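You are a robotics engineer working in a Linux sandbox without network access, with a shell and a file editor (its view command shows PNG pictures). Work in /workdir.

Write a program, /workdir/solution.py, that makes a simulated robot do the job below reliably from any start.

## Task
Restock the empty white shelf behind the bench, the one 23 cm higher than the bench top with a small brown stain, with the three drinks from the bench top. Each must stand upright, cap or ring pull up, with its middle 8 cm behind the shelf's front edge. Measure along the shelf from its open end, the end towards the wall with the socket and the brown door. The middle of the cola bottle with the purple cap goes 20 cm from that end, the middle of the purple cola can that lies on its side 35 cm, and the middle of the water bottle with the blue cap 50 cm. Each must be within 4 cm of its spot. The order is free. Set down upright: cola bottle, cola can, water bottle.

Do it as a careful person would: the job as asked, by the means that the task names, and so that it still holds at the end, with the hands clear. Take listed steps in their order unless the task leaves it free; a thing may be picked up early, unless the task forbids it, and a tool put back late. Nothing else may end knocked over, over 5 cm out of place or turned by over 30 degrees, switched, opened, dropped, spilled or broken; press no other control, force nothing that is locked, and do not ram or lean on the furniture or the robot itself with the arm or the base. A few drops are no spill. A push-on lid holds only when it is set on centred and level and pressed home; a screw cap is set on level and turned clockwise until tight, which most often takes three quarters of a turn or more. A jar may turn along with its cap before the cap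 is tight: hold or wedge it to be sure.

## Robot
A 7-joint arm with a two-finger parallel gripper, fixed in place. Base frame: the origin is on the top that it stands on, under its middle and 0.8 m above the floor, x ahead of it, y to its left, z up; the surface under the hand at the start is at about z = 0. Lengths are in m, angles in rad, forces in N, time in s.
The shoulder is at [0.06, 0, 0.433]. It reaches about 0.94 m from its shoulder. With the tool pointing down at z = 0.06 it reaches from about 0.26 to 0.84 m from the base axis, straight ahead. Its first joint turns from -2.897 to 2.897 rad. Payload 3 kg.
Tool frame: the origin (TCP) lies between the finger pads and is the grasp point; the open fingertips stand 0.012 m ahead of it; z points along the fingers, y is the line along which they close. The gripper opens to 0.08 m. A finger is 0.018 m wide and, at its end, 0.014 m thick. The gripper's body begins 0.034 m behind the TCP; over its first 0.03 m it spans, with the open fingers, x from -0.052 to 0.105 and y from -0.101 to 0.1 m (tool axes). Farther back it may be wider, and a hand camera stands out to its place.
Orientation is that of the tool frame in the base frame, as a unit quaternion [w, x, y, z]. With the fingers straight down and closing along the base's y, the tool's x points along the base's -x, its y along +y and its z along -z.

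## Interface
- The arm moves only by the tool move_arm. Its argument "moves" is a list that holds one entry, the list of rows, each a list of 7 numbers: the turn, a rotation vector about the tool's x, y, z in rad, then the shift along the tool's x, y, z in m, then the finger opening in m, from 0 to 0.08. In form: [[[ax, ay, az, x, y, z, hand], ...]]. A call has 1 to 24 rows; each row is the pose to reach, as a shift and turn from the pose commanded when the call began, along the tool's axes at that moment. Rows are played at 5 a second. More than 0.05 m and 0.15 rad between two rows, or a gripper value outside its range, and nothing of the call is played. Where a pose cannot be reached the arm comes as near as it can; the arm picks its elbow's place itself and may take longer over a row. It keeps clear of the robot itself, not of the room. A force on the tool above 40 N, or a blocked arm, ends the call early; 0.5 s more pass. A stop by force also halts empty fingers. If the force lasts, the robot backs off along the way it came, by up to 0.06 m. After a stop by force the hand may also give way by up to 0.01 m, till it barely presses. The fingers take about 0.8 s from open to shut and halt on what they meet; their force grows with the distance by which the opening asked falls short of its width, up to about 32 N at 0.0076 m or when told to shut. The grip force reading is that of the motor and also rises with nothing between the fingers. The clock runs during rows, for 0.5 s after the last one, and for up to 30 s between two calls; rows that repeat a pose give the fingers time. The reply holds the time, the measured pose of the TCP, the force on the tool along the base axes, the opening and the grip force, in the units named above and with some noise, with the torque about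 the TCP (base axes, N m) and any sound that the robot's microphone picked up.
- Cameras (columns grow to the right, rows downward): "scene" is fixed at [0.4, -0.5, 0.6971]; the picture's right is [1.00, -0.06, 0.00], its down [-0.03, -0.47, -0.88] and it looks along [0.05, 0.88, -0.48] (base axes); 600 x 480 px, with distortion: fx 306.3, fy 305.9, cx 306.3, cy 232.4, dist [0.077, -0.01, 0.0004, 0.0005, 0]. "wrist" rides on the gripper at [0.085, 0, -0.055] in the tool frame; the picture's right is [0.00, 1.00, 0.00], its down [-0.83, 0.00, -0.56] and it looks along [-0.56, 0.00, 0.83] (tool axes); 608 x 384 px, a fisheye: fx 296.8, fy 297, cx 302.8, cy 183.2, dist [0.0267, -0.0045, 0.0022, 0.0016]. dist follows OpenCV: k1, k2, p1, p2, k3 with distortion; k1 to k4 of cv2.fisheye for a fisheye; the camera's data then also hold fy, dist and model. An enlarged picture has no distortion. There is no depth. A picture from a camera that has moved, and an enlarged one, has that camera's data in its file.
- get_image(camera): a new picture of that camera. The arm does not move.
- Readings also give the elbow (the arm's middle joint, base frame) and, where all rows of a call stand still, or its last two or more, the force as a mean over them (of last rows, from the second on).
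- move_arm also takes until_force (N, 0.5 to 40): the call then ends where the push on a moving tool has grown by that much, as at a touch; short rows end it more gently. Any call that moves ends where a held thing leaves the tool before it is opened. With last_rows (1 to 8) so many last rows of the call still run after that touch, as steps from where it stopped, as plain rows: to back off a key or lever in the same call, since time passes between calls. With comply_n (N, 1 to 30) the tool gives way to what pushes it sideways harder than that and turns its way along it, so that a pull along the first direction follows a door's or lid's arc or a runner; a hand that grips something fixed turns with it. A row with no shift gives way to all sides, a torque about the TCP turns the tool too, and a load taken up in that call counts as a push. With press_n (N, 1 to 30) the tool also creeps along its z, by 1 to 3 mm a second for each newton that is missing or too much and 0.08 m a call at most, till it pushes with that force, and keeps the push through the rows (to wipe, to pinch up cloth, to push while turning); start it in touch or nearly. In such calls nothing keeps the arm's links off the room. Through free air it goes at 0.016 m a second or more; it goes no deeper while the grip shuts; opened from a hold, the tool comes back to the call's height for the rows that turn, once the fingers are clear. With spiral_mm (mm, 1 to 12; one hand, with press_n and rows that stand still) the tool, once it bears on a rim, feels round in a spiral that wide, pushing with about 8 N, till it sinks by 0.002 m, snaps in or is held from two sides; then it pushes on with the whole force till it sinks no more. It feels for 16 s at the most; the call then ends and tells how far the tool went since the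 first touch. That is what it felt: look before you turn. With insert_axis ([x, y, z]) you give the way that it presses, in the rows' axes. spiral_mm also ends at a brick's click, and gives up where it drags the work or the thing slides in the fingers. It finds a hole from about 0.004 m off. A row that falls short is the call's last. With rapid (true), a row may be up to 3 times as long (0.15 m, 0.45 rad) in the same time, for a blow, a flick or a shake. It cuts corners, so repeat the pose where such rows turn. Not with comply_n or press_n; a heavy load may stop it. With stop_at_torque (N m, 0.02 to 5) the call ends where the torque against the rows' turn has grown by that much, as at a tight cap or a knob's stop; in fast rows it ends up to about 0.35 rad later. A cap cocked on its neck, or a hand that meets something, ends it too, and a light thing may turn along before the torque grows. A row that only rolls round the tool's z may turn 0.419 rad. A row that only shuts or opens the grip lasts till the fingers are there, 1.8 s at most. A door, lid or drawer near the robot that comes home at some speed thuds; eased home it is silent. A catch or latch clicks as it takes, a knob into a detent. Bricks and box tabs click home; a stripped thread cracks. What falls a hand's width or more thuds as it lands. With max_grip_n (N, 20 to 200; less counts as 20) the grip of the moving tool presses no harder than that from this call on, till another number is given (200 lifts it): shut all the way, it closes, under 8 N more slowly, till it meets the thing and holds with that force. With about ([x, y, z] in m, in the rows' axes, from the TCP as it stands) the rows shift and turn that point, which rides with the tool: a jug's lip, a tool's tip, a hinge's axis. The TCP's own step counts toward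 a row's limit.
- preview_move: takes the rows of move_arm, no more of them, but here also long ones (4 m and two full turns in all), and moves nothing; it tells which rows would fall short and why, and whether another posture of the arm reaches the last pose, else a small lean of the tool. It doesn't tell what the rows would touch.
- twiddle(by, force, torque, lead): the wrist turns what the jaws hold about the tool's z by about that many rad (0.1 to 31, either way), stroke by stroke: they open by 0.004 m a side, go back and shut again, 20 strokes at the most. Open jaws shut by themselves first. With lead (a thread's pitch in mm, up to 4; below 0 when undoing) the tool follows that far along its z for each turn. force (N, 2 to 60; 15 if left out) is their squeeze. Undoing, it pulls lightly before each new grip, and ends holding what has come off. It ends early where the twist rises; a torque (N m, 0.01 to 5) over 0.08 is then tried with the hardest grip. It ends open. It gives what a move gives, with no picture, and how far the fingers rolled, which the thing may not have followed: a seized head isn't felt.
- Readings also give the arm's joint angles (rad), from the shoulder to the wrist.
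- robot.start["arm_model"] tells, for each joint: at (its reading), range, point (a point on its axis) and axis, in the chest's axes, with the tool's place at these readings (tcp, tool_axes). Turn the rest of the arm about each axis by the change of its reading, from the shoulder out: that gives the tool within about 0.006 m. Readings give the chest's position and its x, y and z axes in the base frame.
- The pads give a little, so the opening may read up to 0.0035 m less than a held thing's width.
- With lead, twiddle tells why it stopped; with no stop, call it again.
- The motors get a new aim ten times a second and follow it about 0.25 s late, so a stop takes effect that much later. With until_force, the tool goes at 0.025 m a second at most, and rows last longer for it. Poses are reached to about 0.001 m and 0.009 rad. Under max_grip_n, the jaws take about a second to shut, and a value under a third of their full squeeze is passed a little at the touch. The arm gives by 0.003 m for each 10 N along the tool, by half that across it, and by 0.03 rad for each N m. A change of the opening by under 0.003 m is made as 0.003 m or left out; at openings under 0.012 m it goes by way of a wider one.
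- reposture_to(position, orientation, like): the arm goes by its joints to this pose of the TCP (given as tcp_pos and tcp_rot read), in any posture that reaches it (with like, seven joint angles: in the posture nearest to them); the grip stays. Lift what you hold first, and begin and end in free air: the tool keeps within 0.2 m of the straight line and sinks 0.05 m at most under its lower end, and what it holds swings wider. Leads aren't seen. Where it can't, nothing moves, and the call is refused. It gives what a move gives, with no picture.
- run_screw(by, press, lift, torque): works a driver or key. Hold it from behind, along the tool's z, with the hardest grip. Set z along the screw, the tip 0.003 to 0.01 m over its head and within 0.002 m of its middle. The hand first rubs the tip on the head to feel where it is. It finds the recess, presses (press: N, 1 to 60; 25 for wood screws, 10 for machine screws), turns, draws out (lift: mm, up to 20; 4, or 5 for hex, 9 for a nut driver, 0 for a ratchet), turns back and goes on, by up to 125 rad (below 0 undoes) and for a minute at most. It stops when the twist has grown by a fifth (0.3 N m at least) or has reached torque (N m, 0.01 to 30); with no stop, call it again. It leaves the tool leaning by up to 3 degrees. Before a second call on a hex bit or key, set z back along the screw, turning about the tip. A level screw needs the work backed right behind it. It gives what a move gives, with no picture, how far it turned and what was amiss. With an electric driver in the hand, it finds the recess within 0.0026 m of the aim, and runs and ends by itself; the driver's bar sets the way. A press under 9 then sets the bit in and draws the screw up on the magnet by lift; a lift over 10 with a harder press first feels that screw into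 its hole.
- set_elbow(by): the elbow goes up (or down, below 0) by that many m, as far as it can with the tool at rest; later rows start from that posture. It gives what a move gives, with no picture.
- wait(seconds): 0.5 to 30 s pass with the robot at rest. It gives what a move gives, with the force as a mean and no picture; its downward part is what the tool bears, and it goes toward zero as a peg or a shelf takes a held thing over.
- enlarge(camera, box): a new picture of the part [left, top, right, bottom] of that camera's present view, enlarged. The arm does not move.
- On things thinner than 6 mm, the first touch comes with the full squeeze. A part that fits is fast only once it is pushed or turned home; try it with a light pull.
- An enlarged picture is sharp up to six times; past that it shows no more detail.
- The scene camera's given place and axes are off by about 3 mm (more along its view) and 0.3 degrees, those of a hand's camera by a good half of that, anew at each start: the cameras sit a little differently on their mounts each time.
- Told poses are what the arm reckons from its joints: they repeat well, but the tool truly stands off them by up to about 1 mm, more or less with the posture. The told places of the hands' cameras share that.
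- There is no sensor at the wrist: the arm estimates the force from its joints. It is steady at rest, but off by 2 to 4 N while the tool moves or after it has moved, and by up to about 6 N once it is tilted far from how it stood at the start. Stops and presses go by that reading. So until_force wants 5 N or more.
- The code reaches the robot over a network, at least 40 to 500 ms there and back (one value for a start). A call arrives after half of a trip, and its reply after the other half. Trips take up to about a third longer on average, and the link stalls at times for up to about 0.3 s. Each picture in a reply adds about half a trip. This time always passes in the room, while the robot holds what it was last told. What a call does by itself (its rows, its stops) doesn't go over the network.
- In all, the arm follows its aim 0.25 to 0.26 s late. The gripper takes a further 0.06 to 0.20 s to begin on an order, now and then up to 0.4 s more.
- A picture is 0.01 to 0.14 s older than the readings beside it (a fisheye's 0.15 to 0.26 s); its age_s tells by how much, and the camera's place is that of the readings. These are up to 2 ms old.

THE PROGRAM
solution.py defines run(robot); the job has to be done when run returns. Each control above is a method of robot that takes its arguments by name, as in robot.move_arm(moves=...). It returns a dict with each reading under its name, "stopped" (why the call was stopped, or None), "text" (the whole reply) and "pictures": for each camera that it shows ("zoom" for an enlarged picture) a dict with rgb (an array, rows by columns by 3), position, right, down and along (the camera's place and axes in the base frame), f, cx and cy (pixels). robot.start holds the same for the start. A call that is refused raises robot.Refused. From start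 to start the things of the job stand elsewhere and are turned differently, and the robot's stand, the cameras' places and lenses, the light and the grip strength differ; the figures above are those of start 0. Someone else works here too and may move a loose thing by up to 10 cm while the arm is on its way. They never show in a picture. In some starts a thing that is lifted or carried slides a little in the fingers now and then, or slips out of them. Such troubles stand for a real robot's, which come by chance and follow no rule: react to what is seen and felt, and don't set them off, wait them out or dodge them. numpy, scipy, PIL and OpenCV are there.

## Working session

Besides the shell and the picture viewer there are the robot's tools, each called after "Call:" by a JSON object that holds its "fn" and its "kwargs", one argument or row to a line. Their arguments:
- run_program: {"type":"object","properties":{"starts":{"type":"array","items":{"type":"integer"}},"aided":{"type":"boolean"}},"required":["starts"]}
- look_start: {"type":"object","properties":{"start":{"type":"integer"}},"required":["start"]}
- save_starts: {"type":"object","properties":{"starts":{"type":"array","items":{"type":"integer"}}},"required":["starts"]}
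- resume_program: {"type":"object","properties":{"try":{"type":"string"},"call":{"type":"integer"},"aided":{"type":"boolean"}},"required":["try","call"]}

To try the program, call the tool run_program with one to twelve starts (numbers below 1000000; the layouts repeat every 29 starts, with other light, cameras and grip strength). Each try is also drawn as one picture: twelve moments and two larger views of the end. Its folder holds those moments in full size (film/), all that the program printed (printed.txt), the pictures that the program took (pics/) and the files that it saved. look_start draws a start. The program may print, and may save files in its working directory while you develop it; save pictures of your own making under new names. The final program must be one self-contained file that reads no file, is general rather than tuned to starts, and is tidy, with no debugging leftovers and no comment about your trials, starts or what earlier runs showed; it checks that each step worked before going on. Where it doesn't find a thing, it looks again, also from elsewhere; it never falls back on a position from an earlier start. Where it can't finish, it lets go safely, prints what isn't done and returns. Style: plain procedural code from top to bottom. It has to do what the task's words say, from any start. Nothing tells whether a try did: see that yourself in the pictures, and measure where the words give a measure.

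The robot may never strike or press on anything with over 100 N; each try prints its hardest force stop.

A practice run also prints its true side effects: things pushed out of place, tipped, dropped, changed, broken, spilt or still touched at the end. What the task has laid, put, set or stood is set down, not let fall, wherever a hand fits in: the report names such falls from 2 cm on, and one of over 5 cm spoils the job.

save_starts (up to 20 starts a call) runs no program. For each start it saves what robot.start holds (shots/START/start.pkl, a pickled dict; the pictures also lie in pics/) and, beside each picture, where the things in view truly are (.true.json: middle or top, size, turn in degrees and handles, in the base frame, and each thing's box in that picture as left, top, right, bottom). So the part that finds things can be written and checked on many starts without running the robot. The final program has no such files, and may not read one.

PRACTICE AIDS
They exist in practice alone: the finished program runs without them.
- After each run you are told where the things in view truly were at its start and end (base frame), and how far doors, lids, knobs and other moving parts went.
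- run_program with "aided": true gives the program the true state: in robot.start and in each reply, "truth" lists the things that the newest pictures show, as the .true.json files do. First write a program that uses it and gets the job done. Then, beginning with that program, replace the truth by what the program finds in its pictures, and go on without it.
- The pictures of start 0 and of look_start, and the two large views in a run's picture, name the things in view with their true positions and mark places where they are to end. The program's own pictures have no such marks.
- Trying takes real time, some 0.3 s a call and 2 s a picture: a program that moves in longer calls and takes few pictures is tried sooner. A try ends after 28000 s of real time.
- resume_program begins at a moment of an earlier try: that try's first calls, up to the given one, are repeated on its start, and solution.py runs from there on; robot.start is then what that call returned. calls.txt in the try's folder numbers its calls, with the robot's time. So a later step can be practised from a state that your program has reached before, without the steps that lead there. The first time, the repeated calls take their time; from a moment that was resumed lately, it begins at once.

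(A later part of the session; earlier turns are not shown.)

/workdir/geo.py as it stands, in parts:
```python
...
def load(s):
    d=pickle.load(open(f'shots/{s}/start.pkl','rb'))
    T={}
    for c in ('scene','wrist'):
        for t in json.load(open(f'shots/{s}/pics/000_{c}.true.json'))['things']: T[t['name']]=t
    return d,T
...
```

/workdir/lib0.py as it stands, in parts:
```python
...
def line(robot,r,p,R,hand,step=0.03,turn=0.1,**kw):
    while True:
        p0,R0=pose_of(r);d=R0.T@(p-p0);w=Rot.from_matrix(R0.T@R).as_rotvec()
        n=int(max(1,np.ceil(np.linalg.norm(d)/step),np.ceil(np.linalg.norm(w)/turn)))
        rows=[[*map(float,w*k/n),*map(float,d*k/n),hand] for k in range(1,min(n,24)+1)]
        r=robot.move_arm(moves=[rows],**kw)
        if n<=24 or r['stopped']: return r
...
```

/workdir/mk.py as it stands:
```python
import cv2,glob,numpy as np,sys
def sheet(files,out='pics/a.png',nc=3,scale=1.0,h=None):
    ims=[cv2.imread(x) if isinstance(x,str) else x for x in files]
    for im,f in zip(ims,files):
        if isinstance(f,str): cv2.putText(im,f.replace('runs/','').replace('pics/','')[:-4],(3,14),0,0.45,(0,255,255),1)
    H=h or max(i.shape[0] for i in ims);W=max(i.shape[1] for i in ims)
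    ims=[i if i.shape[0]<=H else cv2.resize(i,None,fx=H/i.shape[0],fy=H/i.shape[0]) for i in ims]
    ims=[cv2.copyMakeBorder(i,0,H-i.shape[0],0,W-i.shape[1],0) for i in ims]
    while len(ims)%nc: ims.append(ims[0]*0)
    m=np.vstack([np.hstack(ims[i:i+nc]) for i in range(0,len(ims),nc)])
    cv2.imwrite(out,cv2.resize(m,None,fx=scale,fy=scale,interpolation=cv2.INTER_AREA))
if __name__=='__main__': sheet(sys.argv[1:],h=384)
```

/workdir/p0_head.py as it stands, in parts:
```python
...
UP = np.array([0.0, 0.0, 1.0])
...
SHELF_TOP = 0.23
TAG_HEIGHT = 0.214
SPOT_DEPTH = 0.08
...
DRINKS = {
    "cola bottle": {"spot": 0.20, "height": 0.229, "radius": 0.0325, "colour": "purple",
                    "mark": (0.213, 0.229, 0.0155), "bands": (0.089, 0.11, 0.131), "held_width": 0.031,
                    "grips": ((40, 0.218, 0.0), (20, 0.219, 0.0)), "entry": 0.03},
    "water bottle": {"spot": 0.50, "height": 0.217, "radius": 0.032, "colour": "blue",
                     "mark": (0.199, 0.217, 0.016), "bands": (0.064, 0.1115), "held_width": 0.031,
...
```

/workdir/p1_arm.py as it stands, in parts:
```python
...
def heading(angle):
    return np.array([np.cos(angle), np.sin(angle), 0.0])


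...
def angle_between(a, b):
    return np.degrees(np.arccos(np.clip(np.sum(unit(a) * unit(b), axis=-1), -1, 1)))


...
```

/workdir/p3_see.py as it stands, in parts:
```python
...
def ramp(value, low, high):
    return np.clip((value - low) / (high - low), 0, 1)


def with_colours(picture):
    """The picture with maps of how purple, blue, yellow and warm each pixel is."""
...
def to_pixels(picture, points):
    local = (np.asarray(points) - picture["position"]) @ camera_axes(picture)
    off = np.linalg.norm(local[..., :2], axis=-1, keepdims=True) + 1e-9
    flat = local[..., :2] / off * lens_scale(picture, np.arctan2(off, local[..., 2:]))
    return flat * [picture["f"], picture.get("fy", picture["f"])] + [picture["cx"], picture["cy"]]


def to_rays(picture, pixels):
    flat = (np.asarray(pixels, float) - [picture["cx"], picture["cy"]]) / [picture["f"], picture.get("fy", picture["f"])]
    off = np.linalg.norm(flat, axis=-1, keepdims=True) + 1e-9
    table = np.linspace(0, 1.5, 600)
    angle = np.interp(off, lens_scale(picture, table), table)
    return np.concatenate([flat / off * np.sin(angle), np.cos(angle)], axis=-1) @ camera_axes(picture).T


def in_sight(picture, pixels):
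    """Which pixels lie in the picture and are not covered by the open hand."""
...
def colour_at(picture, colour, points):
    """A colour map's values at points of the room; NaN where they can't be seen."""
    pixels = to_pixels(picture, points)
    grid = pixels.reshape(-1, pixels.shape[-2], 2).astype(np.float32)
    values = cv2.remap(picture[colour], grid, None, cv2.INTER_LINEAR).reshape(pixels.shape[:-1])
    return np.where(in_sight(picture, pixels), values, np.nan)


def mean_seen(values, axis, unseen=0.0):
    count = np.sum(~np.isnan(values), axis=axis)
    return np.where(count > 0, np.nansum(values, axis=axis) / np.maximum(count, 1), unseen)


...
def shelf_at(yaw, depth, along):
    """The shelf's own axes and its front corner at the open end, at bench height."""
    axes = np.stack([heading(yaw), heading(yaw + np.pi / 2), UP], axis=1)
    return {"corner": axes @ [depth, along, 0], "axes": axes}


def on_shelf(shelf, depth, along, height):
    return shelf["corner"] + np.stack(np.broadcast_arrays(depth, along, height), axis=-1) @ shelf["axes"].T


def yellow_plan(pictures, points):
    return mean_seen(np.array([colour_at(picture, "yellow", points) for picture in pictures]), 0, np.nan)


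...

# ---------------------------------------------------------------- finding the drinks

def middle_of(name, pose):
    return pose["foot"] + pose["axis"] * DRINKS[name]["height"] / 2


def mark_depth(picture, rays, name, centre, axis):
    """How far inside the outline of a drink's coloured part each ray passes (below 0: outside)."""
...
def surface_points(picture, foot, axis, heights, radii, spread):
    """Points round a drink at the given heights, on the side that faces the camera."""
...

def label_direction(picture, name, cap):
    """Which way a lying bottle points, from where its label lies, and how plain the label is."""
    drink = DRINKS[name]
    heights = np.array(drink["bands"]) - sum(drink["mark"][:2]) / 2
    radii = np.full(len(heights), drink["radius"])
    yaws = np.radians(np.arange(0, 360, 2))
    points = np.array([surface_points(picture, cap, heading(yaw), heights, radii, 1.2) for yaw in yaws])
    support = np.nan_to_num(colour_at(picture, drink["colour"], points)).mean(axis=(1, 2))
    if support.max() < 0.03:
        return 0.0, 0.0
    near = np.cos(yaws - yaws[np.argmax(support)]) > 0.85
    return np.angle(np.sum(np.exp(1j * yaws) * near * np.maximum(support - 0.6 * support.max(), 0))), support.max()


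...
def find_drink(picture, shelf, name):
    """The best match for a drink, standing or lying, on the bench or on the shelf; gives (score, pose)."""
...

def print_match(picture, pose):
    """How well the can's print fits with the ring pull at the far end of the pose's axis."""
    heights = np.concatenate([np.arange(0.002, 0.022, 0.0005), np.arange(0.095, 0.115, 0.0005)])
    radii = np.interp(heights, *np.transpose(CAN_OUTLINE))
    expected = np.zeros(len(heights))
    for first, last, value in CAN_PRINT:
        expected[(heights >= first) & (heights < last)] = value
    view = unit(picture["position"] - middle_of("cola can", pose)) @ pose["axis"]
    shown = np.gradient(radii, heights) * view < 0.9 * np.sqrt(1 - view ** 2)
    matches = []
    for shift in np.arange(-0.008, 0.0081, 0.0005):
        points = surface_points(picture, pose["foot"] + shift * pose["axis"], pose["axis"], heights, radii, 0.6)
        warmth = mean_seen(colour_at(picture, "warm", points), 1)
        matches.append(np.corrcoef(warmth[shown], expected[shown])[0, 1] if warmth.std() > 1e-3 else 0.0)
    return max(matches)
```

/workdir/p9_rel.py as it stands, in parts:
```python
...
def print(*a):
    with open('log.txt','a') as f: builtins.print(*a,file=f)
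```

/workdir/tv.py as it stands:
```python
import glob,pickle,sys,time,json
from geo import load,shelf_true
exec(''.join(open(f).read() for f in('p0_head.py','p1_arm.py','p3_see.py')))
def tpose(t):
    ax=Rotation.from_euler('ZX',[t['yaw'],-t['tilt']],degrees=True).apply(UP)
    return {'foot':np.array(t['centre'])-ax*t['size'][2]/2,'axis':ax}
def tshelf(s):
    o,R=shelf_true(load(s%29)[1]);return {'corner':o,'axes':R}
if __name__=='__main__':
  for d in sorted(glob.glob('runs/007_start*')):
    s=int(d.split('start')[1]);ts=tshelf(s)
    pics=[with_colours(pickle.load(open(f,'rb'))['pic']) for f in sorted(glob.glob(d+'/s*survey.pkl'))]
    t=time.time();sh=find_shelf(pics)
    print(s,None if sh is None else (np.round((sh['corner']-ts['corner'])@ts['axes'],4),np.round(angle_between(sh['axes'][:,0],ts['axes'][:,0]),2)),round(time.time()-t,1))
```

View /workdir/pics/a.png

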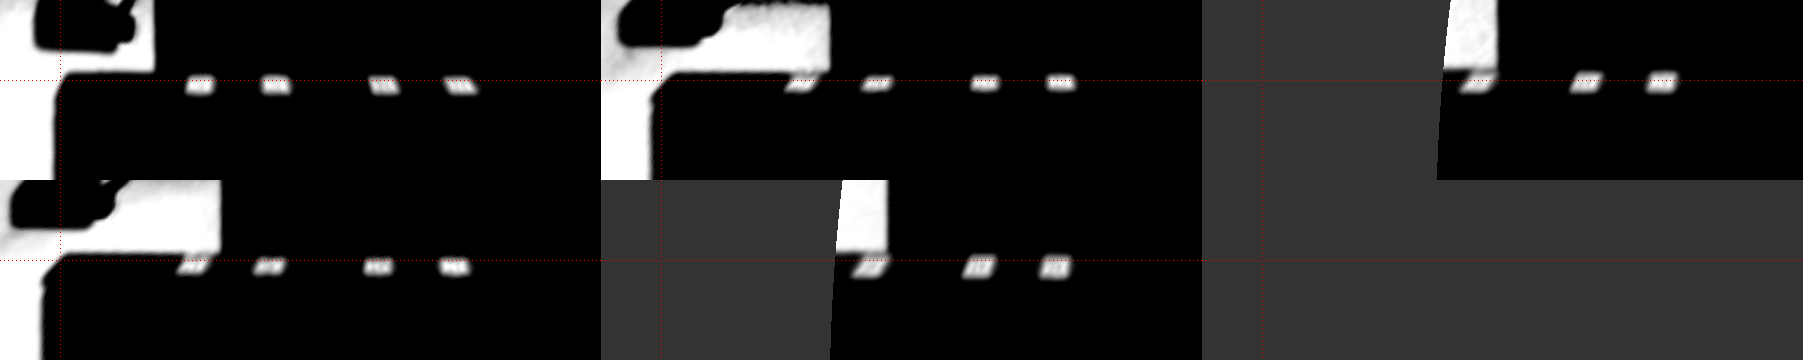

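```bash
cd /workdir && python3 - <<'E'
s=open('p3_see.py').read()
a=s.index('def yellow_plan');b=s.index('# ---------------------------------------------------------------- finding the drinks')
s=s[:a]+'''def with_tags(picture):
    """The picture with a map of its small yellow patches, such as price tags."""
    _, labels, stats, _ = cv2.connectedComponentsWithStats((picture["yellow"] > 0.25).astype(np.uint8))
    return dict(picture, tag=picture["yellow"] * (stats[labels, cv2.CC_STAT_AREA] < 250))


def find_shelf(pictures):
    """Find the white board that ends against the yellow wall and has yellow price tags on its rail."""
    pictures = [with_tags(picture) for picture in pictures]
    depths, alongs = np.arange(0.3, 1.3, 0.01), np.arange(-1.1, 1.3, 0.01)
    a, b = np.arange(6, len(depths) - 35)[:, None], np.arange(10, len(alongs) - 75)

    def summed_plan(colour, yaw, height):
        points = on_shelf(shelf_at(yaw, 0, 0), depths[:, None], alongs, height)
        return cv2.integral(mean_seen(np.array([colour_at(picture, colour, points) for picture in pictures]), 0))

    def patch(total, near, far, first, last):
        box = total[a + far, b + last] - total[a + near, b + last] - total[a + far, b + first] + total[a + near, b + first]
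        return box / ((far - near) * (last - first))

    best, found = 0.08, None
    for yaw in np.radians(np.arange(-100, 101, 2)):
        tag, wall = summed_plan("tag", yaw, TAG_HEIGHT), summed_plan("yellow", yaw, SHELF_TOP)
        rail = patch(tag, -1, 2, 8, 46) - patch(tag, -6, -2, 8, 46) - patch(tag, 3, 7, 8, 46)
        end = patch(wall, 2, 28, -4, 0) - patch(wall, 2, 28, 1, 5) - 3 * patch(wall, 3, 30, 5, 70)
        score = np.sqrt(np.maximum(rail, 0)) * np.maximum(end, 0)
        i, j = np.unravel_index(np.argmax(score), score.shape)
        if score[i, j] > best:
            best, found = score[i, j], (yaw, depths[a[i, 0]], alongs[b[j]])
    print("DBG shelf", round(best, 3))
    return None if found is None else sharpen_shelf(pictures, found)


def sharpen_shelf(pictures, guess):
    """Fit the front edge to the price tags and the open end to the wall behind it."""
    shelf = shelf_at(*guess)
    across = np.arange(-0.035, 0.0351, 0.001)
    rail = on_shelf(shelf, across, np.arange(0.05, 0.5, 0.003)[:, None], TAG_HEIGHT)
    edge = on_shelf(shelf, np.arange(0.03, 0.33, 0.01)[:, None], across, SHELF_TOP)
    tags, ends = [], []
    for picture in pictures:
        tags.extend(rail[colour_at(picture, "tag", rail) > 0.3])
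        yellow = colour_at(picture, "yellow", edge)
        clean = (yellow[:, :6].min(axis=1) > 0.7) & (yellow[:, -6:].max(axis=1) < 0.2)
        ends.extend(edge[clean, np.argmax(yellow[clean] < 0.5, axis=1)])
    if len(tags) < 100 or len(ends) < 10:
        return None

    def misfit(p):
        return np.concatenate([(tags @ heading(p[0]) - p[1]) / np.sqrt(len(tags)),
                               (ends @ heading(p[0] + np.pi / 2) - p[2]) / np.sqrt(len(ends))])

    return shelf_at(*least_squares(misfit, guess).x)


'''+s[b:]
open('p3_see.py','w').write(s)
E
sed -i 's/TAG_HEIGHT = 0.214/TAG_HEIGHT = 0.218/' p0_head.py; python3 tv.py
```

```text
DBG shelf 0.309
13 (array([0.0013, 0.0009, 0.    ]), np.float64(0.23)) 1.2
DBG shelf 0.303
14 (array([-0.002 ,  0.0003,  0.    ]), np.float64(0.06)) 1.2
DBG shelf 0.286
16 (array([ 0.001 , -0.0012,  0.    ]), np.float64(0.03)) 1.2
DBG shelf 0.307
17 (array([ 0.0012, -0.0021,  0.    ]), np.float64(0.29)) 1.2
DBG shelf 0.316
19 (array([-0.   , -0.003,  0.   ]), np.float64(0.18)) 1.2
DBG shelf 0.274
20 (array([-0.0097, -0.005 ,  0.    ]), np.float64(0.75)) 1.2
DBG shelf 0.301
22 (array([-0.0042,  0.0006,  0.    ]), np.float64(0.06)) 1.2
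DBG shelf 0.291
24 (array([ 0.0015, -0.0059,  0.    ]), np.float64(0.22)) 1.2
DBG shelf 0.288
25 (array([-0.002 , -0.0034,  0.    ]), np.float64(0.47)) 1.2
DBG shelf 0.303
27 (array([-0.0015, -0.0012,  0.    ]), np.float64(0.15)) 1.2
DBG shelf 0.268
33 (array([-0.0034, -0.0025,  0.    ]), np.float64(0.12)) 1.1
DBG shelf 0.339
34 (array([ 0.0028, -0.0056,  0.    ]), np.float64(0.02)) 1.2
```

```bash
cd /workdir && cat > t7.py <<'E'
from tv import *
import sys
rows=[]
for d in sorted(glob.glob(sys.argv[1])):
    s=int(d.split('start')[1]);ts=tshelf(s)
    for f in sorted(glob.glob(d+'/s*.pkl')):
        if 'zoom' in f or 'held' in f: continue
        D=pickle.load(open(f,'rb'));p=with_colours(D['pic']);T={t['name']:t for t in D['truth']}
        out=''
        for n in DRINKS:
            t0=time.time();sc,pose=find_drink(p,ts,n);dt=time.time()-t0
            if n in T:
                tp=tpose(T[n]);mk=tp['foot']+tp['axis']*sum(DRINKS[n]['mark'][:2])/2
                vis=bool(in_sight(p,to_pixels(p,mk)));dist=np.linalg.norm(mk-p['position'])
                err=np.linalg.norm(middle_of(n,pose)-middle_of(n,tp)) if pose else np.nan
                ang=angle_between(pose['axis'],tp['axis']) if pose else np.nan
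                if n=='cola can': ang=min(ang,180-ang)
            else: vis=False;err=ang=dist=np.nan
            rows.append((f,n,vis,sc,err,ang,dist,dt,D['job']))
pickle.dump(rows,open('/tmp/rows.pkl','wb'))
for n in DRINKS:
    R=[r for r in rows if r[1]==n]
    good=[r for r in R if r[4]<0.015 and r[5]<10];bad=[r for r in R if not(r[4]<0.015 and r[5]<10)]
    print(n,'good',len(good),'score pct',np.round(np.percentile([r[3] for r in good],[0,5,25,50,100]),2),'err',np.round(np.percentile([r[4] for r in good],[50,90,100]),4),'ang',np.round(np.percentile([r[5] for r in good],[50,90,100]),1),'t',np.round(np.mean([r[7] for r in R]),2))
    for r in sorted(bad,key=lambda r:-r[3])[:8]: print('  bad',r[0][5:],r[2],np.round(r[3:7],3))
    for r in sorted([r for r in R if r[2]],key=lambda r:r[3])[:6]: print('  low',r[0][5:],r[2],np.round(r[3:7],3))
E
python3 t7.py 'runs/007_start*'
```

```text
cola bottle good 52 score pct [0.65 0.68 0.87 0.97 1.  ] err [0.0025 0.0047 0.0064] ang [0. 0. 0.] t 0.06
  bad 007_start13/s04_look.pkl False [ 0.732  0.288 90.     0.38 ]
  bad 007_start24/s03_survey.pkl False [0.607 0.265 0.    0.565]
  bad 007_start19/s09_look.pkl False [0.59  0.175 0.    0.362]
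  bad 007_start27/s13_look.pkl False [ 0.59   0.108 90.     0.296]
  bad 007_start22/s13_look.pkl False [ 0.57   0.176 90.     0.296]
  bad 007_start16/s13_look.pkl False [ 0.57   0.182 90.     0.285]
  bad 007_start20/s13_look.pkl False [ 0.569  0.293 90.     0.286]
  bad 007_start17/s13_look.pkl False [ 0.566  0.108 90.     0.29 ]
  low 007_start22/s06_look.pkl True [0.655 0.002 0.    0.193]
  low 007_start24/s06_look.pkl True [0.667 0.003 0.    0.193]
  low 007_start17/s06_look.pkl True [0.678 0.002 0.    0.194]
  low 007_start34/s06_look.pkl True [0.683 0.003 0.    0.196]
  low 007_start14/s06_look.pkl True [0.709 0.004 0.    0.195]
  low 007_start20/s06_look.pkl True [0.715 0.002 0.    0.193]
water bottle good 61 score pct [0.57 0.63 0.82 0.91 0.98] err [0.0027 0.0067 0.0131] ang [0. 0. 0.] t 0.01
  bad 007_start20/s13_look.pkl False [4.53e-01 8.20e-02 9.00e+01 2.44e-01]
  bad 007_start34/s13_look.pkl False [ 0.439  0.172 90.     0.242]
  bad 007_start27/s13_look.pkl False [3.94e-01 8.50e-02 9.00e+01 2.31e-01]
  bad 007_start17/s13_look.pkl False [ 0.369  0.176 90.     0.241]
  bad 007_start13/s01_survey.pkl False [0.      nan   nan 0.656]
  bad 007_start13/s07_look.pkl False [0.      nan   nan 0.206]
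  bad 007_start13/s09_look.pkl False [0.      nan   nan 0.351]
  bad 007_start13/s10_look.pkl False [0.      nan   nan 0.594]
  low 007_start20/s09_look.pkl True [0.575 0.004 0.    0.193]
  low 007_start16/s06_look.pkl True [0.604 0.001 0.    0.195]
  low 007_start27/s09_look.pkl True [0.623 0.002 0.    0.194]
  low 007_start22/s09_look.pkl True [0.63  0.003 0.    0.193]
  low 007_start24/s09_look.pkl True [0.63  0.001 0.    0.195]
  low 007_start13/s06_look.pkl True [0.639 0.002 0.    0.193]
cola can good 33 score pct [0.5  0.52 0.56 0.59 0.68] err [0.0038 0.0065 0.0095] ang [1.3 5.4 7.5] t 0.22
  bad 007_start25/s04_look.pkl False [ 0.864  0.176 29.434  0.423]
  bad 007_start34/s13_look.pkl True [ 0.73   0.122 90.     0.246]
  bad 007_start20/s13_look.pkl True [ 0.714  0.138 90.     0.249]
  bad 007_start24/s13_look.pkl True [ 0.705  0.123 90.     0.246]
  bad 007_start19/s13_look.pkl True [ 0.704  0.121 90.     0.247]
  bad 007_start27/s13_look.pkl True [ 0.692  0.124 90.     0.247]
  bad 007_start33/s13_look.pkl True [ 0.685  0.123 90.     0.247]
  bad 007_start17/s13_look.pkl True [ 0.683  0.128 90.     0.246]
  low 007_start27/s10_look.pkl True [3.65e-01 3.20e-02 9.00e+01 1.80e-01]
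  low 007_start33/s07_look.pkl True [3.92e-01 5.90e-02 9.00e+01 3.69e-01]
  low 007_start20/s01_survey.pkl True [3.9400e-01 4.0000e-03 1.1476e+01 7.7100e-01]
  low 007_start13/s04_look.pkl True [4.64e-01 2.50e-02 9.00e+01 3.97e-01]
  low 007_start16/s02_survey.pkl True [5.00e-01 4.30e-02 9.00e+01 8.33e-01]
  low 007_start20/s02_survey.pkl True [0.503 0.003 2.049 0.833]
```

```bash
cd /workdir && cat > t8.py <<'E'
from tv import *
from mk import sheet
import sys
def draw(f):
    s=int(f.split('start')[1].split('/')[0]);ts=tshelf(s)
    D=pickle.load(open(f,'rb'));p=with_colours(D['pic'])
    im=np.ascontiguousarray(np.clip(p['rgb'][...,::-1]*1.3,0,255).astype(np.uint8))
    m=np.dstack([p['blue'],p['purple']*0,p['purple']])*255
    m=m.astype(np.uint8).copy()
    for n,c in zip(DRINKS,((0,0,255),(255,255,0),(0,255,0))):
        sc,pose=find_drink(p,ts,n)
        if pose:
            a,b=to_pixels(p,[pose['foot'],pose['foot']+pose['axis']*DRINKS[n]['height']]).astype(int)
            cv2.line(im,tuple(a),tuple(b),c,1);cv2.putText(im,f'{sc:.2f}',tuple(b),0,0.5,c,1)
    cv2.putText(im,f[5:],(3,14),0,0.45,(0,255,255),1)
    return [im,m]
if __name__=='__main__':
    L=[draw('runs/'+f) for f in sys.argv[1:]]
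    ims=[]
    for i in range(0,len(L),3): ims+=[l[0] for l in L[i:i+3]]+[l[1] for l in L[i:i+3]]
    sheet(ims,nc=3)
E
python3 t8.py 007_start13/s04_look.pkl 007_start22/s06_look.pkl 007_start34/s13_look.pkl 007_start25/s04_look.pkl 007_start27/s10_look.pkl 007_start24/s03_survey.pkl
```

```text
(no output)
```

View /workdir/pics/a.png

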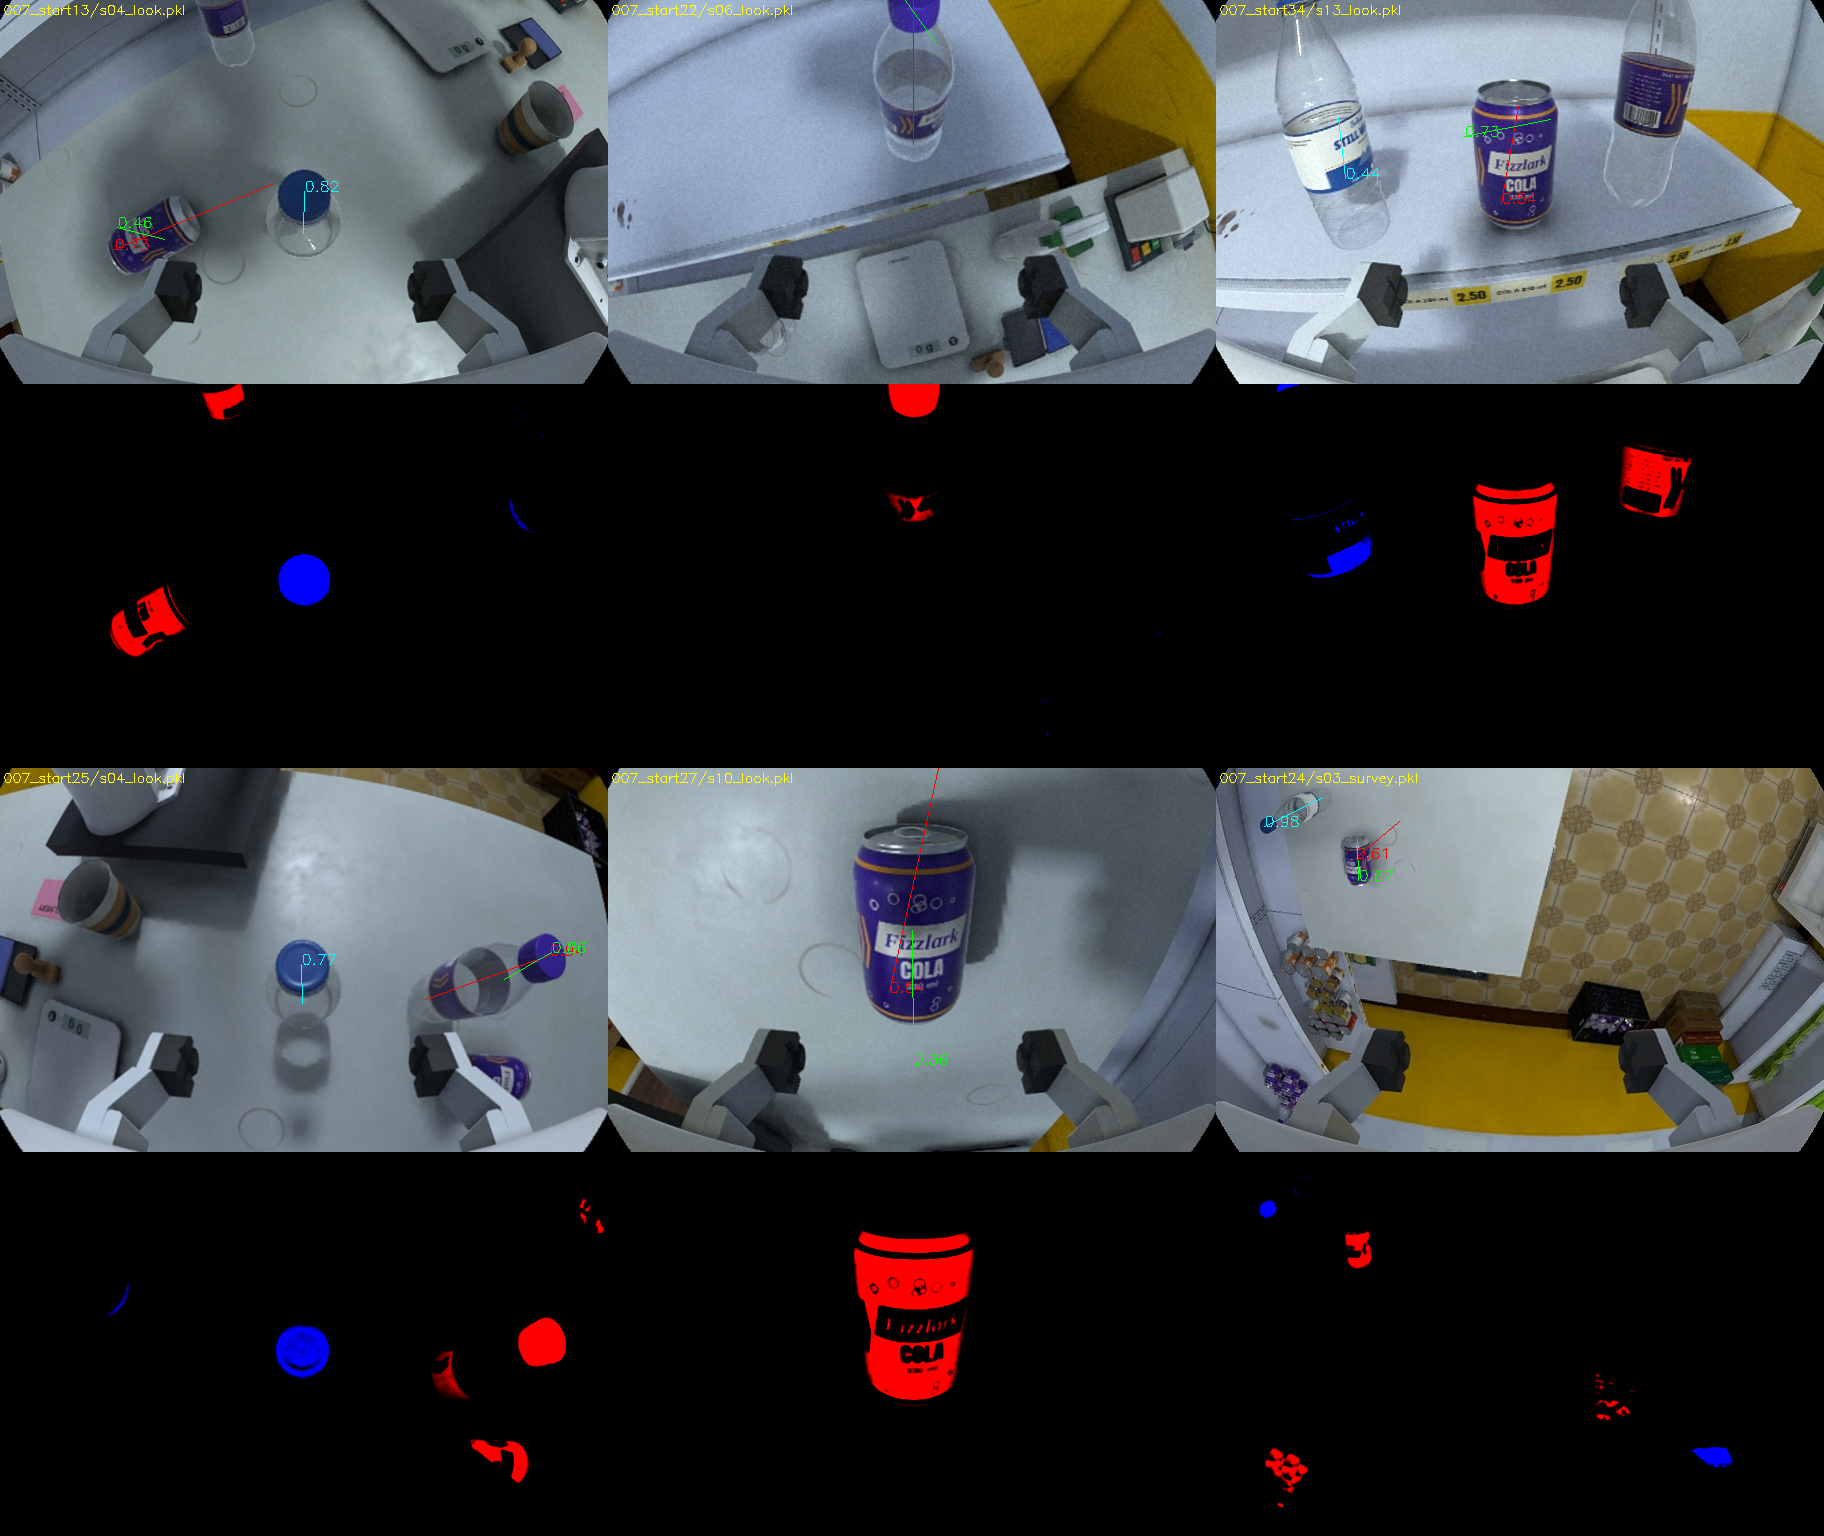

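```bash
cd /workdir && python3 - <<'E'
s=open('p3_see.py').read()
a=s.index('def label_direction');b=s.index('def print_match')
s=s[:a]+'''def label_direction(pictures, name, cap):
    """Which way a lying bottle points, from where its label lies, and how plain the label is."""
    drink = DRINKS[name]
    heights = np.array(drink["bands"]) - sum(drink["mark"][:2]) / 2
    radii = np.full(len(heights), drink["radius"])
    yaws = np.radians(np.arange(0, 360, 3))
    views = [colour_at(picture, drink["colour"],
                       np.array([surface_points(picture, cap, heading(yaw), heights, radii, 1.2) for yaw in yaws]))
             for picture in pictures]
    support = mean_seen(np.array(views), 0).mean(axis=(1, 2))
    weights = np.maximum(support - 0.6 * support.max(), 0) * (np.cos(yaws - yaws[np.argmax(support)]) > 0.85)
    return np.angle(np.sum(weights * np.exp(1j * yaws))), support.max()


def patch_round(picture, name, centre):
    """Rays round a drink's coloured part, their colour with the can's print filled in, and which are seen."""
    drink = DRINKS[name]
    steps = np.arange(-26, 27) * drink["mark"][2] / 8 * picture["f"] / np.linalg.norm(centre - picture["position"])
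    pixels = to_pixels(picture, centre) + np.stack(np.meshgrid(steps, steps), axis=-1)
    colour = cv2.remap(picture[drink["colour"]], pixels.astype(np.float32), None, cv2.INTER_LINEAR)
    if not drink["bands"]:
        colour = cv2.morphologyEx(colour, cv2.MORPH_CLOSE, cv2.getStructuringElement(cv2.MORPH_ELLIPSE, (9, 9)))
    return to_rays(picture, pixels).reshape(-1, 3), ramp(colour, 0.1, 0.7).ravel(), in_sight(picture, pixels).ravel()


def fit_drink(pictures, name, centre, lying):
    """Fit a drink's coloured part, at the height of centre, to the pictures; gives (score, pose)."""
    first, last, radius = DRINKS[name]["mark"]
    bottle = bool(DRINKS[name]["bands"])
    pictures = [picture for picture in pictures if in_sight(picture, to_pixels(picture, centre))]
    if not pictures:
        return 0.0, None
    rays, colours, seen = map(np.array, zip(*[patch_round(picture, name, centre) for picture in pictures]))

    def depths(x, y, yaw):
        return np.array([mark_depth(picture, fan, name, np.array([x, y, centre[2]]), heading(yaw) if lying else UP)
                         for picture, fan in zip(pictures, rays)]) / radius

    def misfit(p):
        return (ramp(depths(*p), -0.15, 0.15) - colours)[seen]

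    guess = min(([*centre[:2], yaw] for yaw in np.radians(np.arange(0, 180, 20))), key=lambda p: np.sum(misfit(p) ** 2))
    x, y, yaw = least_squares(misfit, guess, x_scale=[0.01, 0.01, 0.2], max_nfev=25, ftol=1e-4).x
    centre, label = np.array([x, y, centre[2]]), 1.0
    if lying and bottle:
        yaw, label = label_direction(pictures, name, centre)
    scores = []
    for depth, colour, shown in zip(depths(x, y, yaw), colours, seen):
        core, halo = depth > 0.2, (depth < -0.2) & (depth > -0.7) & shown
        if np.sum(core & shown) > max(20, 0.6 * core.sum()):
            scores.append(colour[core & shown].mean() ** 2 - (1.5 if lying else 0.8) * colour[halo].mean())
    axis = heading(yaw) if lying else UP
    score = sum(scores) / (len(scores) + 0.15) * min(1, 0.4 + 4 * label)
    return score, {"foot": centre - axis * (first + last) / 2, "axis": axis}


def find_drink(pictures, shelf, name, near=None):
    """The pose of a drink, standing or lying, on the bench or on the shelf; None if it isn't seen.

    With near, only a drink that rests the same way close to that pose counts."""
    drink = DRINKS[name]
    first, last, radius = drink["mark"]
    best, found = 0.5, None
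    for support, front, back in ((0.0, -0.75, 0.0), (SHELF_TOP, -0.04, 0.38)):
        for lying in (False, True):
            height = support + (drink["radius"] if lying else (first + last) / 2)
            points = on_shelf(shelf, np.arange(front, back + 0.03, radius / 4)[:, None],
                              np.arange(0, 1.15, radius / 4), height)
            plan = mean_seen(np.array([colour_at(picture, drink["colour"], points) for picture in pictures]), 0)
            blobs = cv2.GaussianBlur(plan, (0, 0), 2.8) - cv2.GaussianBlur(plan, (0, 0), 7)
            if near is not None:
                offsets = points - near["foot"] - near["axis"] * (first + last) / 2
                blobs *= (np.linalg.norm(offsets, axis=-1) < 0.13) & (np.abs(offsets[..., 2]) < 0.01)
            for _ in range(3):
                _, strength, _, (column, row) = cv2.minMaxLoc(blobs)
                if strength < 0.1:
                    break
                cv2.circle(blobs, (column, row), 7, 0, -1)
                score, pose = fit_drink(pictures, name, points[row, column], lying)
                DBG.append((name, round(score, 2), support, lying, np.round(points[row, column], 2), round(strength, 2)))
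                if score > best:
                    best, found = score, pose
    return found


def turned_over(pose):
    first, last, _ = DRINKS["cola can"]["mark"]
    return {"foot": pose["foot"] + pose["axis"] * (first + last), "axis": -pose["axis"]}


'''+s[b:]+'\nDBG=[]\n'
open('p3_see.py','w').write(s)
E
cat > t7.py <<'E'
from tv import *
import sys
def errs(n,pose,tp):
    if pose is None: return np.nan,np.nan
    a=angle_between(pose['axis'],tp['axis'])
    if n=='cola can' and a>90: pose=turned_over(pose);a=180-a
    return np.linalg.norm(middle_of(n,pose)-middle_of(n,tp)),a
rows=[]
for d in sorted(glob.glob(sys.argv[1])):
    s=int(d.split('start')[1]);ts=tshelf(s)
    Ds=[pickle.load(open(f,'rb')) for f in sorted(glob.glob(d+'/s*survey.pkl'))]
    T={t['name']:t for D in Ds for t in D['truth']};pics=[with_colours(D['pic']) for D in Ds]
    out=f'{s:3d}'
    for n in DRINKS:
        DBG.clear();t0=time.time();pose=find_drink(pics,ts,n);e,a=errs(n,pose,tpose(T[n]))
        out+=f" | {e:.3f} {a:4.1f} {[float(x) for x in sorted([x[1] for x in DBG])[::-1][:2]]} {time.time()-t0:.1f}s"
    print(out)
    for f in sorted(glob.glob(d+'/s*look.pkl')):
        D=pickle.load(open(f,'rb'));p=with_colours(D['pic']);T={t['name']:t for t in D['truth']};n=D['job']
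        tp=tpose(T[n]);DBG.clear();pose=find_drink([p],ts,n,tp);e,a=errs(n,pose,tp)
        sc=sorted([x[1] for x in DBG]+[0,0])[::-1]
        rows.append((n,tp['foot'][2]>0.2,e,a,sc[0],sc[1],f))
for n in DRINKS:
    for sh in (False,True):
        R=np.array([r[2:6] for r in rows if r[0]==n and r[1]==sh]);print(n,sh,len(R),'miss',np.isnan(R[:,0]).sum(),'max',np.nanmax(R,0).round(3),'min',np.nanmin(R,0).round(3))
E
python3 t7.py 'runs/007_start*'
```

```text
 13 | 0.002  0.0 [0.949999988079071, 0.23999999463558197] 0.3s | 0.002  0.0 [0.9300000071525574, 0.09] 0.1s | 0.005  1.0 [0.8500000238418579, 0.8500000238418579] 0.2s
 14 | 0.002  0.0 [0.9300000071525574, 0.23000000417232513] 0.2s | 0.006  0.0 [0.9300000071525574, 0.0] 0.1s | 0.003  3.8 [0.8399999737739563, 0.8299999833106995] 0.2s
 16 | 0.001  0.0 [0.9300000071525574, 0.5699999928474426] 0.2s | 0.001  0.0 [0.9200000166893005, 0.12] 0.2s | 0.040 90.0 [0.7200000286102295, 0.7200000286102295] 0.1s
 17 | 0.001  0.0 [0.9300000071525574, 0.5699999928474426] 0.3s | 0.001  0.0 [0.9300000071525574, 0.06] 0.1s | 0.006  2.4 [0.8500000238418579, 0.8299999833106995] 0.2s
 19 | 0.002  0.0 [0.9300000071525574, 0.23999999463558197] 0.2s | 0.002  0.0 [0.9300000071525574, 0.07] 0.1s | 0.000  3.4 [0.8399999737739563, 0.7699999809265137] 0.2s
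 20 | 0.003  0.0 [0.9300000071525574, 0.24] 0.2s | 0.005  0.0 [0.8799999952316284, 0.12] 0.2s | 0.002  0.1 [0.6600000262260437, 0.6600000262260437] 0.2s
 22 | 0.006  0.0 [0.9300000071525574, 0.3100000023841858] 0.2s | 0.005  0.0 [0.9300000071525574, 0.11] 0.2s | 0.004  2.6 [0.8100000023841858, 0.7900000214576721] 0.2s
 24 | 0.003  0.0 [0.9300000071525574, 0.20999999344348907] 0.2s | 0.003  0.0 [0.949999988079071, 0.02] 0.2s | 0.004  3.8 [0.8600000143051147, 0.8600000143051147] 0.2s
 25 | 0.003  0.0 [0.9300000071525574, 0.6100000143051147] 0.2s | 0.002  0.0 [0.9200000166893005, 0.06] 0.1s | 0.002  3.7 [0.7200000286102295, 0.6800000071525574] 0.2s
 27 | 0.002  0.0 [0.9300000071525574, 0.3499999940395355] 0.2s | 0.002  0.0 [0.9200000166893005, 0.05] 0.1s | 0.004  1.3 [0.8399999737739563, 0.8299999833106995] 0.2s
 33 | 0.002  0.0 [0.949999988079071, 0.18] 0.3s | 0.007  0.0 [0.9200000166893005, 0.08] 0.2s | 0.003  4.7 [0.800000011920929, 0.7900000214576721] 0.2s
 34 | 0.005  0.0 [0.9300000071525574, 0.10000000149011612] 0.2s | 0.004  0.0 [0.8899999856948853, 0.06] 0.2s | 0.003  3.3 [0.7699999809265137, 0.6800000071525574] 0.2s
cola bottle False 12 miss 0 max [0.003 0.    0.87  0.21 ] min [0.   0.   0.83 0.  ]
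cola bottle True 12 miss 0 max [0.006 0.    0.87  0.   ] min [0.002 0.    0.87  0.   ]
water bottle False 12 miss 0 max [0.003 0.    0.87  0.   ] min [0.001 0.    0.8   0.   ]
water bottle True 12 miss 2 max [0.004 0.    0.87  0.   ] min [0.001 0.    0.    0.   ]
cola can False 12 miss 0 max [0.015 0.879 0.87  0.87 ] min [0.003 0.045 0.86  0.85 ]
cola can True 12 miss 0 max [0.015 0.    0.87  0.87 ] min [0.008 0.    0.87  0.79 ]
```

```bash
cd /workdir && cat > t8.py <<'E'
from tv import *
from mk import sheet
import sys
def outline(p,n,pose,im,c):
    H,W=im.shape[:2];px=np.stack(np.meshgrid(np.arange(W),np.arange(H)),-1).reshape(-1,2)
    f,l,r=DRINKS[n]['mark']
    d=mark_depth(p,to_rays(p,px),n,pose['foot']+pose['axis']*(f+l)/2,pose['axis']).reshape(H,W)
    cs,_=cv2.findContours((d>0).astype(np.uint8),cv2.RETR_LIST,cv2.CHAIN_APPROX_NONE);cv2.drawContours(im,cs,-1,c,1)
if __name__=='__main__':
  ims=[]
  for d in sorted(glob.glob(sys.argv[1])):
    s=int(d.split('start')[1]);ts=tshelf(s)
    for f in sorted(glob.glob(d+'/s*look.pkl')):
        D=pickle.load(open(f,'rb'));n=D['job']
        if n!='cola can': continue
        p=with_colours(D['pic']);T={t['name']:t for t in D['truth']}
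        tp=tpose(T[n]);pose=find_drink([p],ts,n,tp)
        if pose['axis']@tp['axis']<0: pose=turned_over(pose)
        print(f,np.round(D['tool'].T@(middle_of(n,pose)-middle_of(n,tp)),4),round(print_match(p,pose),2),round(print_match(p,turned_over(pose)),2))
        im=np.ascontiguousarray(np.clip(p['rgb'][...,::-1]*1.3,0,255).astype(np.uint8))
        outline(p,n,pose,im,(0,255,0));outline(p,n,tp,im,(0,0,255));ims.append(cv2.resize(im[20:300,200:410],None,fx=1.4,fy=1.4))
  sheet(ims[:12],nc=6)
E
python3 t8.py 'runs/007_start*'
```

```text
runs/007_start13/s10_look.pkl [0.0036 0.0005 0.    ] 0.72 0.67
runs/007_start13/s13_look.pkl [-0.0005  0.0023  0.01  ] 0.59 0.42
runs/007_start14/s10_look.pkl [ 0.0036 -0.0001 -0.    ] 0.7 0.67
runs/007_start14/s13_look.pkl [-0.0005  0.0007  0.01  ] 0.58 0.41
runs/007_start16/s10_look.pkl [ 0.0037  0.0007 -0.    ] 0.8 0.52
runs/007_start16/s13_look.pkl [-0.0005  0.0013  0.0109] 0.57 0.44
runs/007_start17/s10_look.pkl [ 0.0038  0.0011 -0.    ] 0.78 0.42
runs/007_start17/s13_look.pkl [-0.0004  0.001   0.014 ] 0.64 0.53
runs/007_start19/s10_look.pkl [0.003  0.0011 0.    ] 0.75 0.39
runs/007_start19/s13_look.pkl [-0.0005  0.0014  0.0102] 0.61 0.52
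runs/007_start20/s10_look.pkl [ 0.0145 -0.0007 -0.    ] 0.18 0.35
runs/007_start20/s13_look.pkl [-0.0005 -0.0011  0.0154] 0.6 0.51
runs/007_start22/s10_look.pkl [ 0.0058  0.0018 -0.    ] 0.77 0.65
runs/007_start22/s13_look.pkl [-0.0005  0.0017  0.015 ] 0.62 0.53
runs/007_start24/s10_look.pkl [ 0.0098 -0.0009 -0.    ] 0.57 0.35
runs/007_start24/s13_look.pkl [-0.0005 -0.0011  0.0126] 0.6 0.52
runs/007_start25/s10_look.pkl [0.0025 0.0009 0.    ] 0.74 0.39
runs/007_start25/s13_look.pkl [-0.0005  0.0007  0.0077] 0.59 0.44
runs/007_start27/s10_look.pkl [ 0.0041  0.0004 -0.    ] 0.81 0.55
runs/007_start27/s13_look.pkl [-0.0005  0.0017  0.0099] 0.59 0.49
runs/007_start33/s10_look.pkl [0.0113 0.0021 0.    ] 0.25 0.39
runs/007_start33/s13_look.pkl [-0.0005  0.0035  0.0131] 0.58 0.43
runs/007_start34/s10_look.pkl [ 0.0097 -0.0023 -0.    ] 0.64 0.35
runs/007_start34/s13_look.pkl [-0.0006 -0.0022  0.0103] 0.61 0.52
```

View /workdir/pics/a.png

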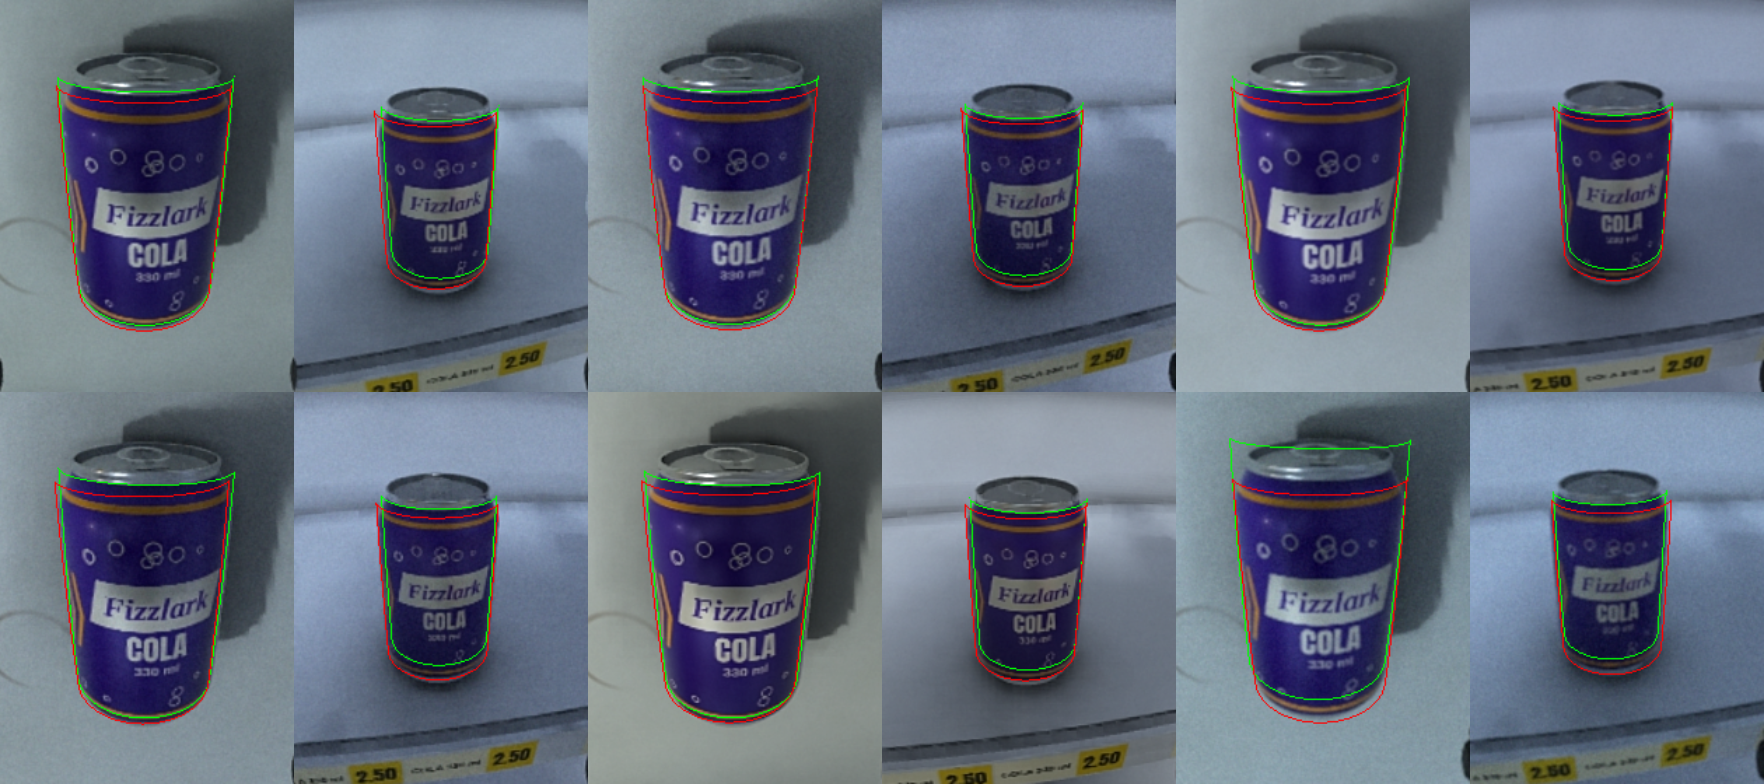

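```bash
cd /workdir && cat > t6.py <<'E'
from t8 import *
ims=[]
for f in ('20/s10','33/s10','24/s10','34/s10','22/s13','25/s13'):
    D=pickle.load(open(f'runs/007_start{f}_look.pkl','rb'));p=with_colours(D['pic']);T={t['name']:t for t in D['truth']};tp=tpose(T['cola can'])
    im=cv2.cvtColor((p['purple']*255).astype(np.uint8),cv2.COLOR_GRAY2BGR);outline(p,'cola can',tp,im,(0,0,255));ims.append(cv2.resize(im[20:300,200:410],None,fx=1.4,fy=1.4))
for f in ('20/s10','33/s10','24/s10','34/s10','22/s13','25/s13'):
    D=pickle.load(open(f'runs/007_start{f}_look.pkl','rb'));p=D['pic']
    ims.append(cv2.resize(p['rgb'][20:300,200:410,::-1],None,fx=1.4,fy=1.4))
sheet(ims,nc=6)
E
python3 t6.py
```

```text
(no output)
```

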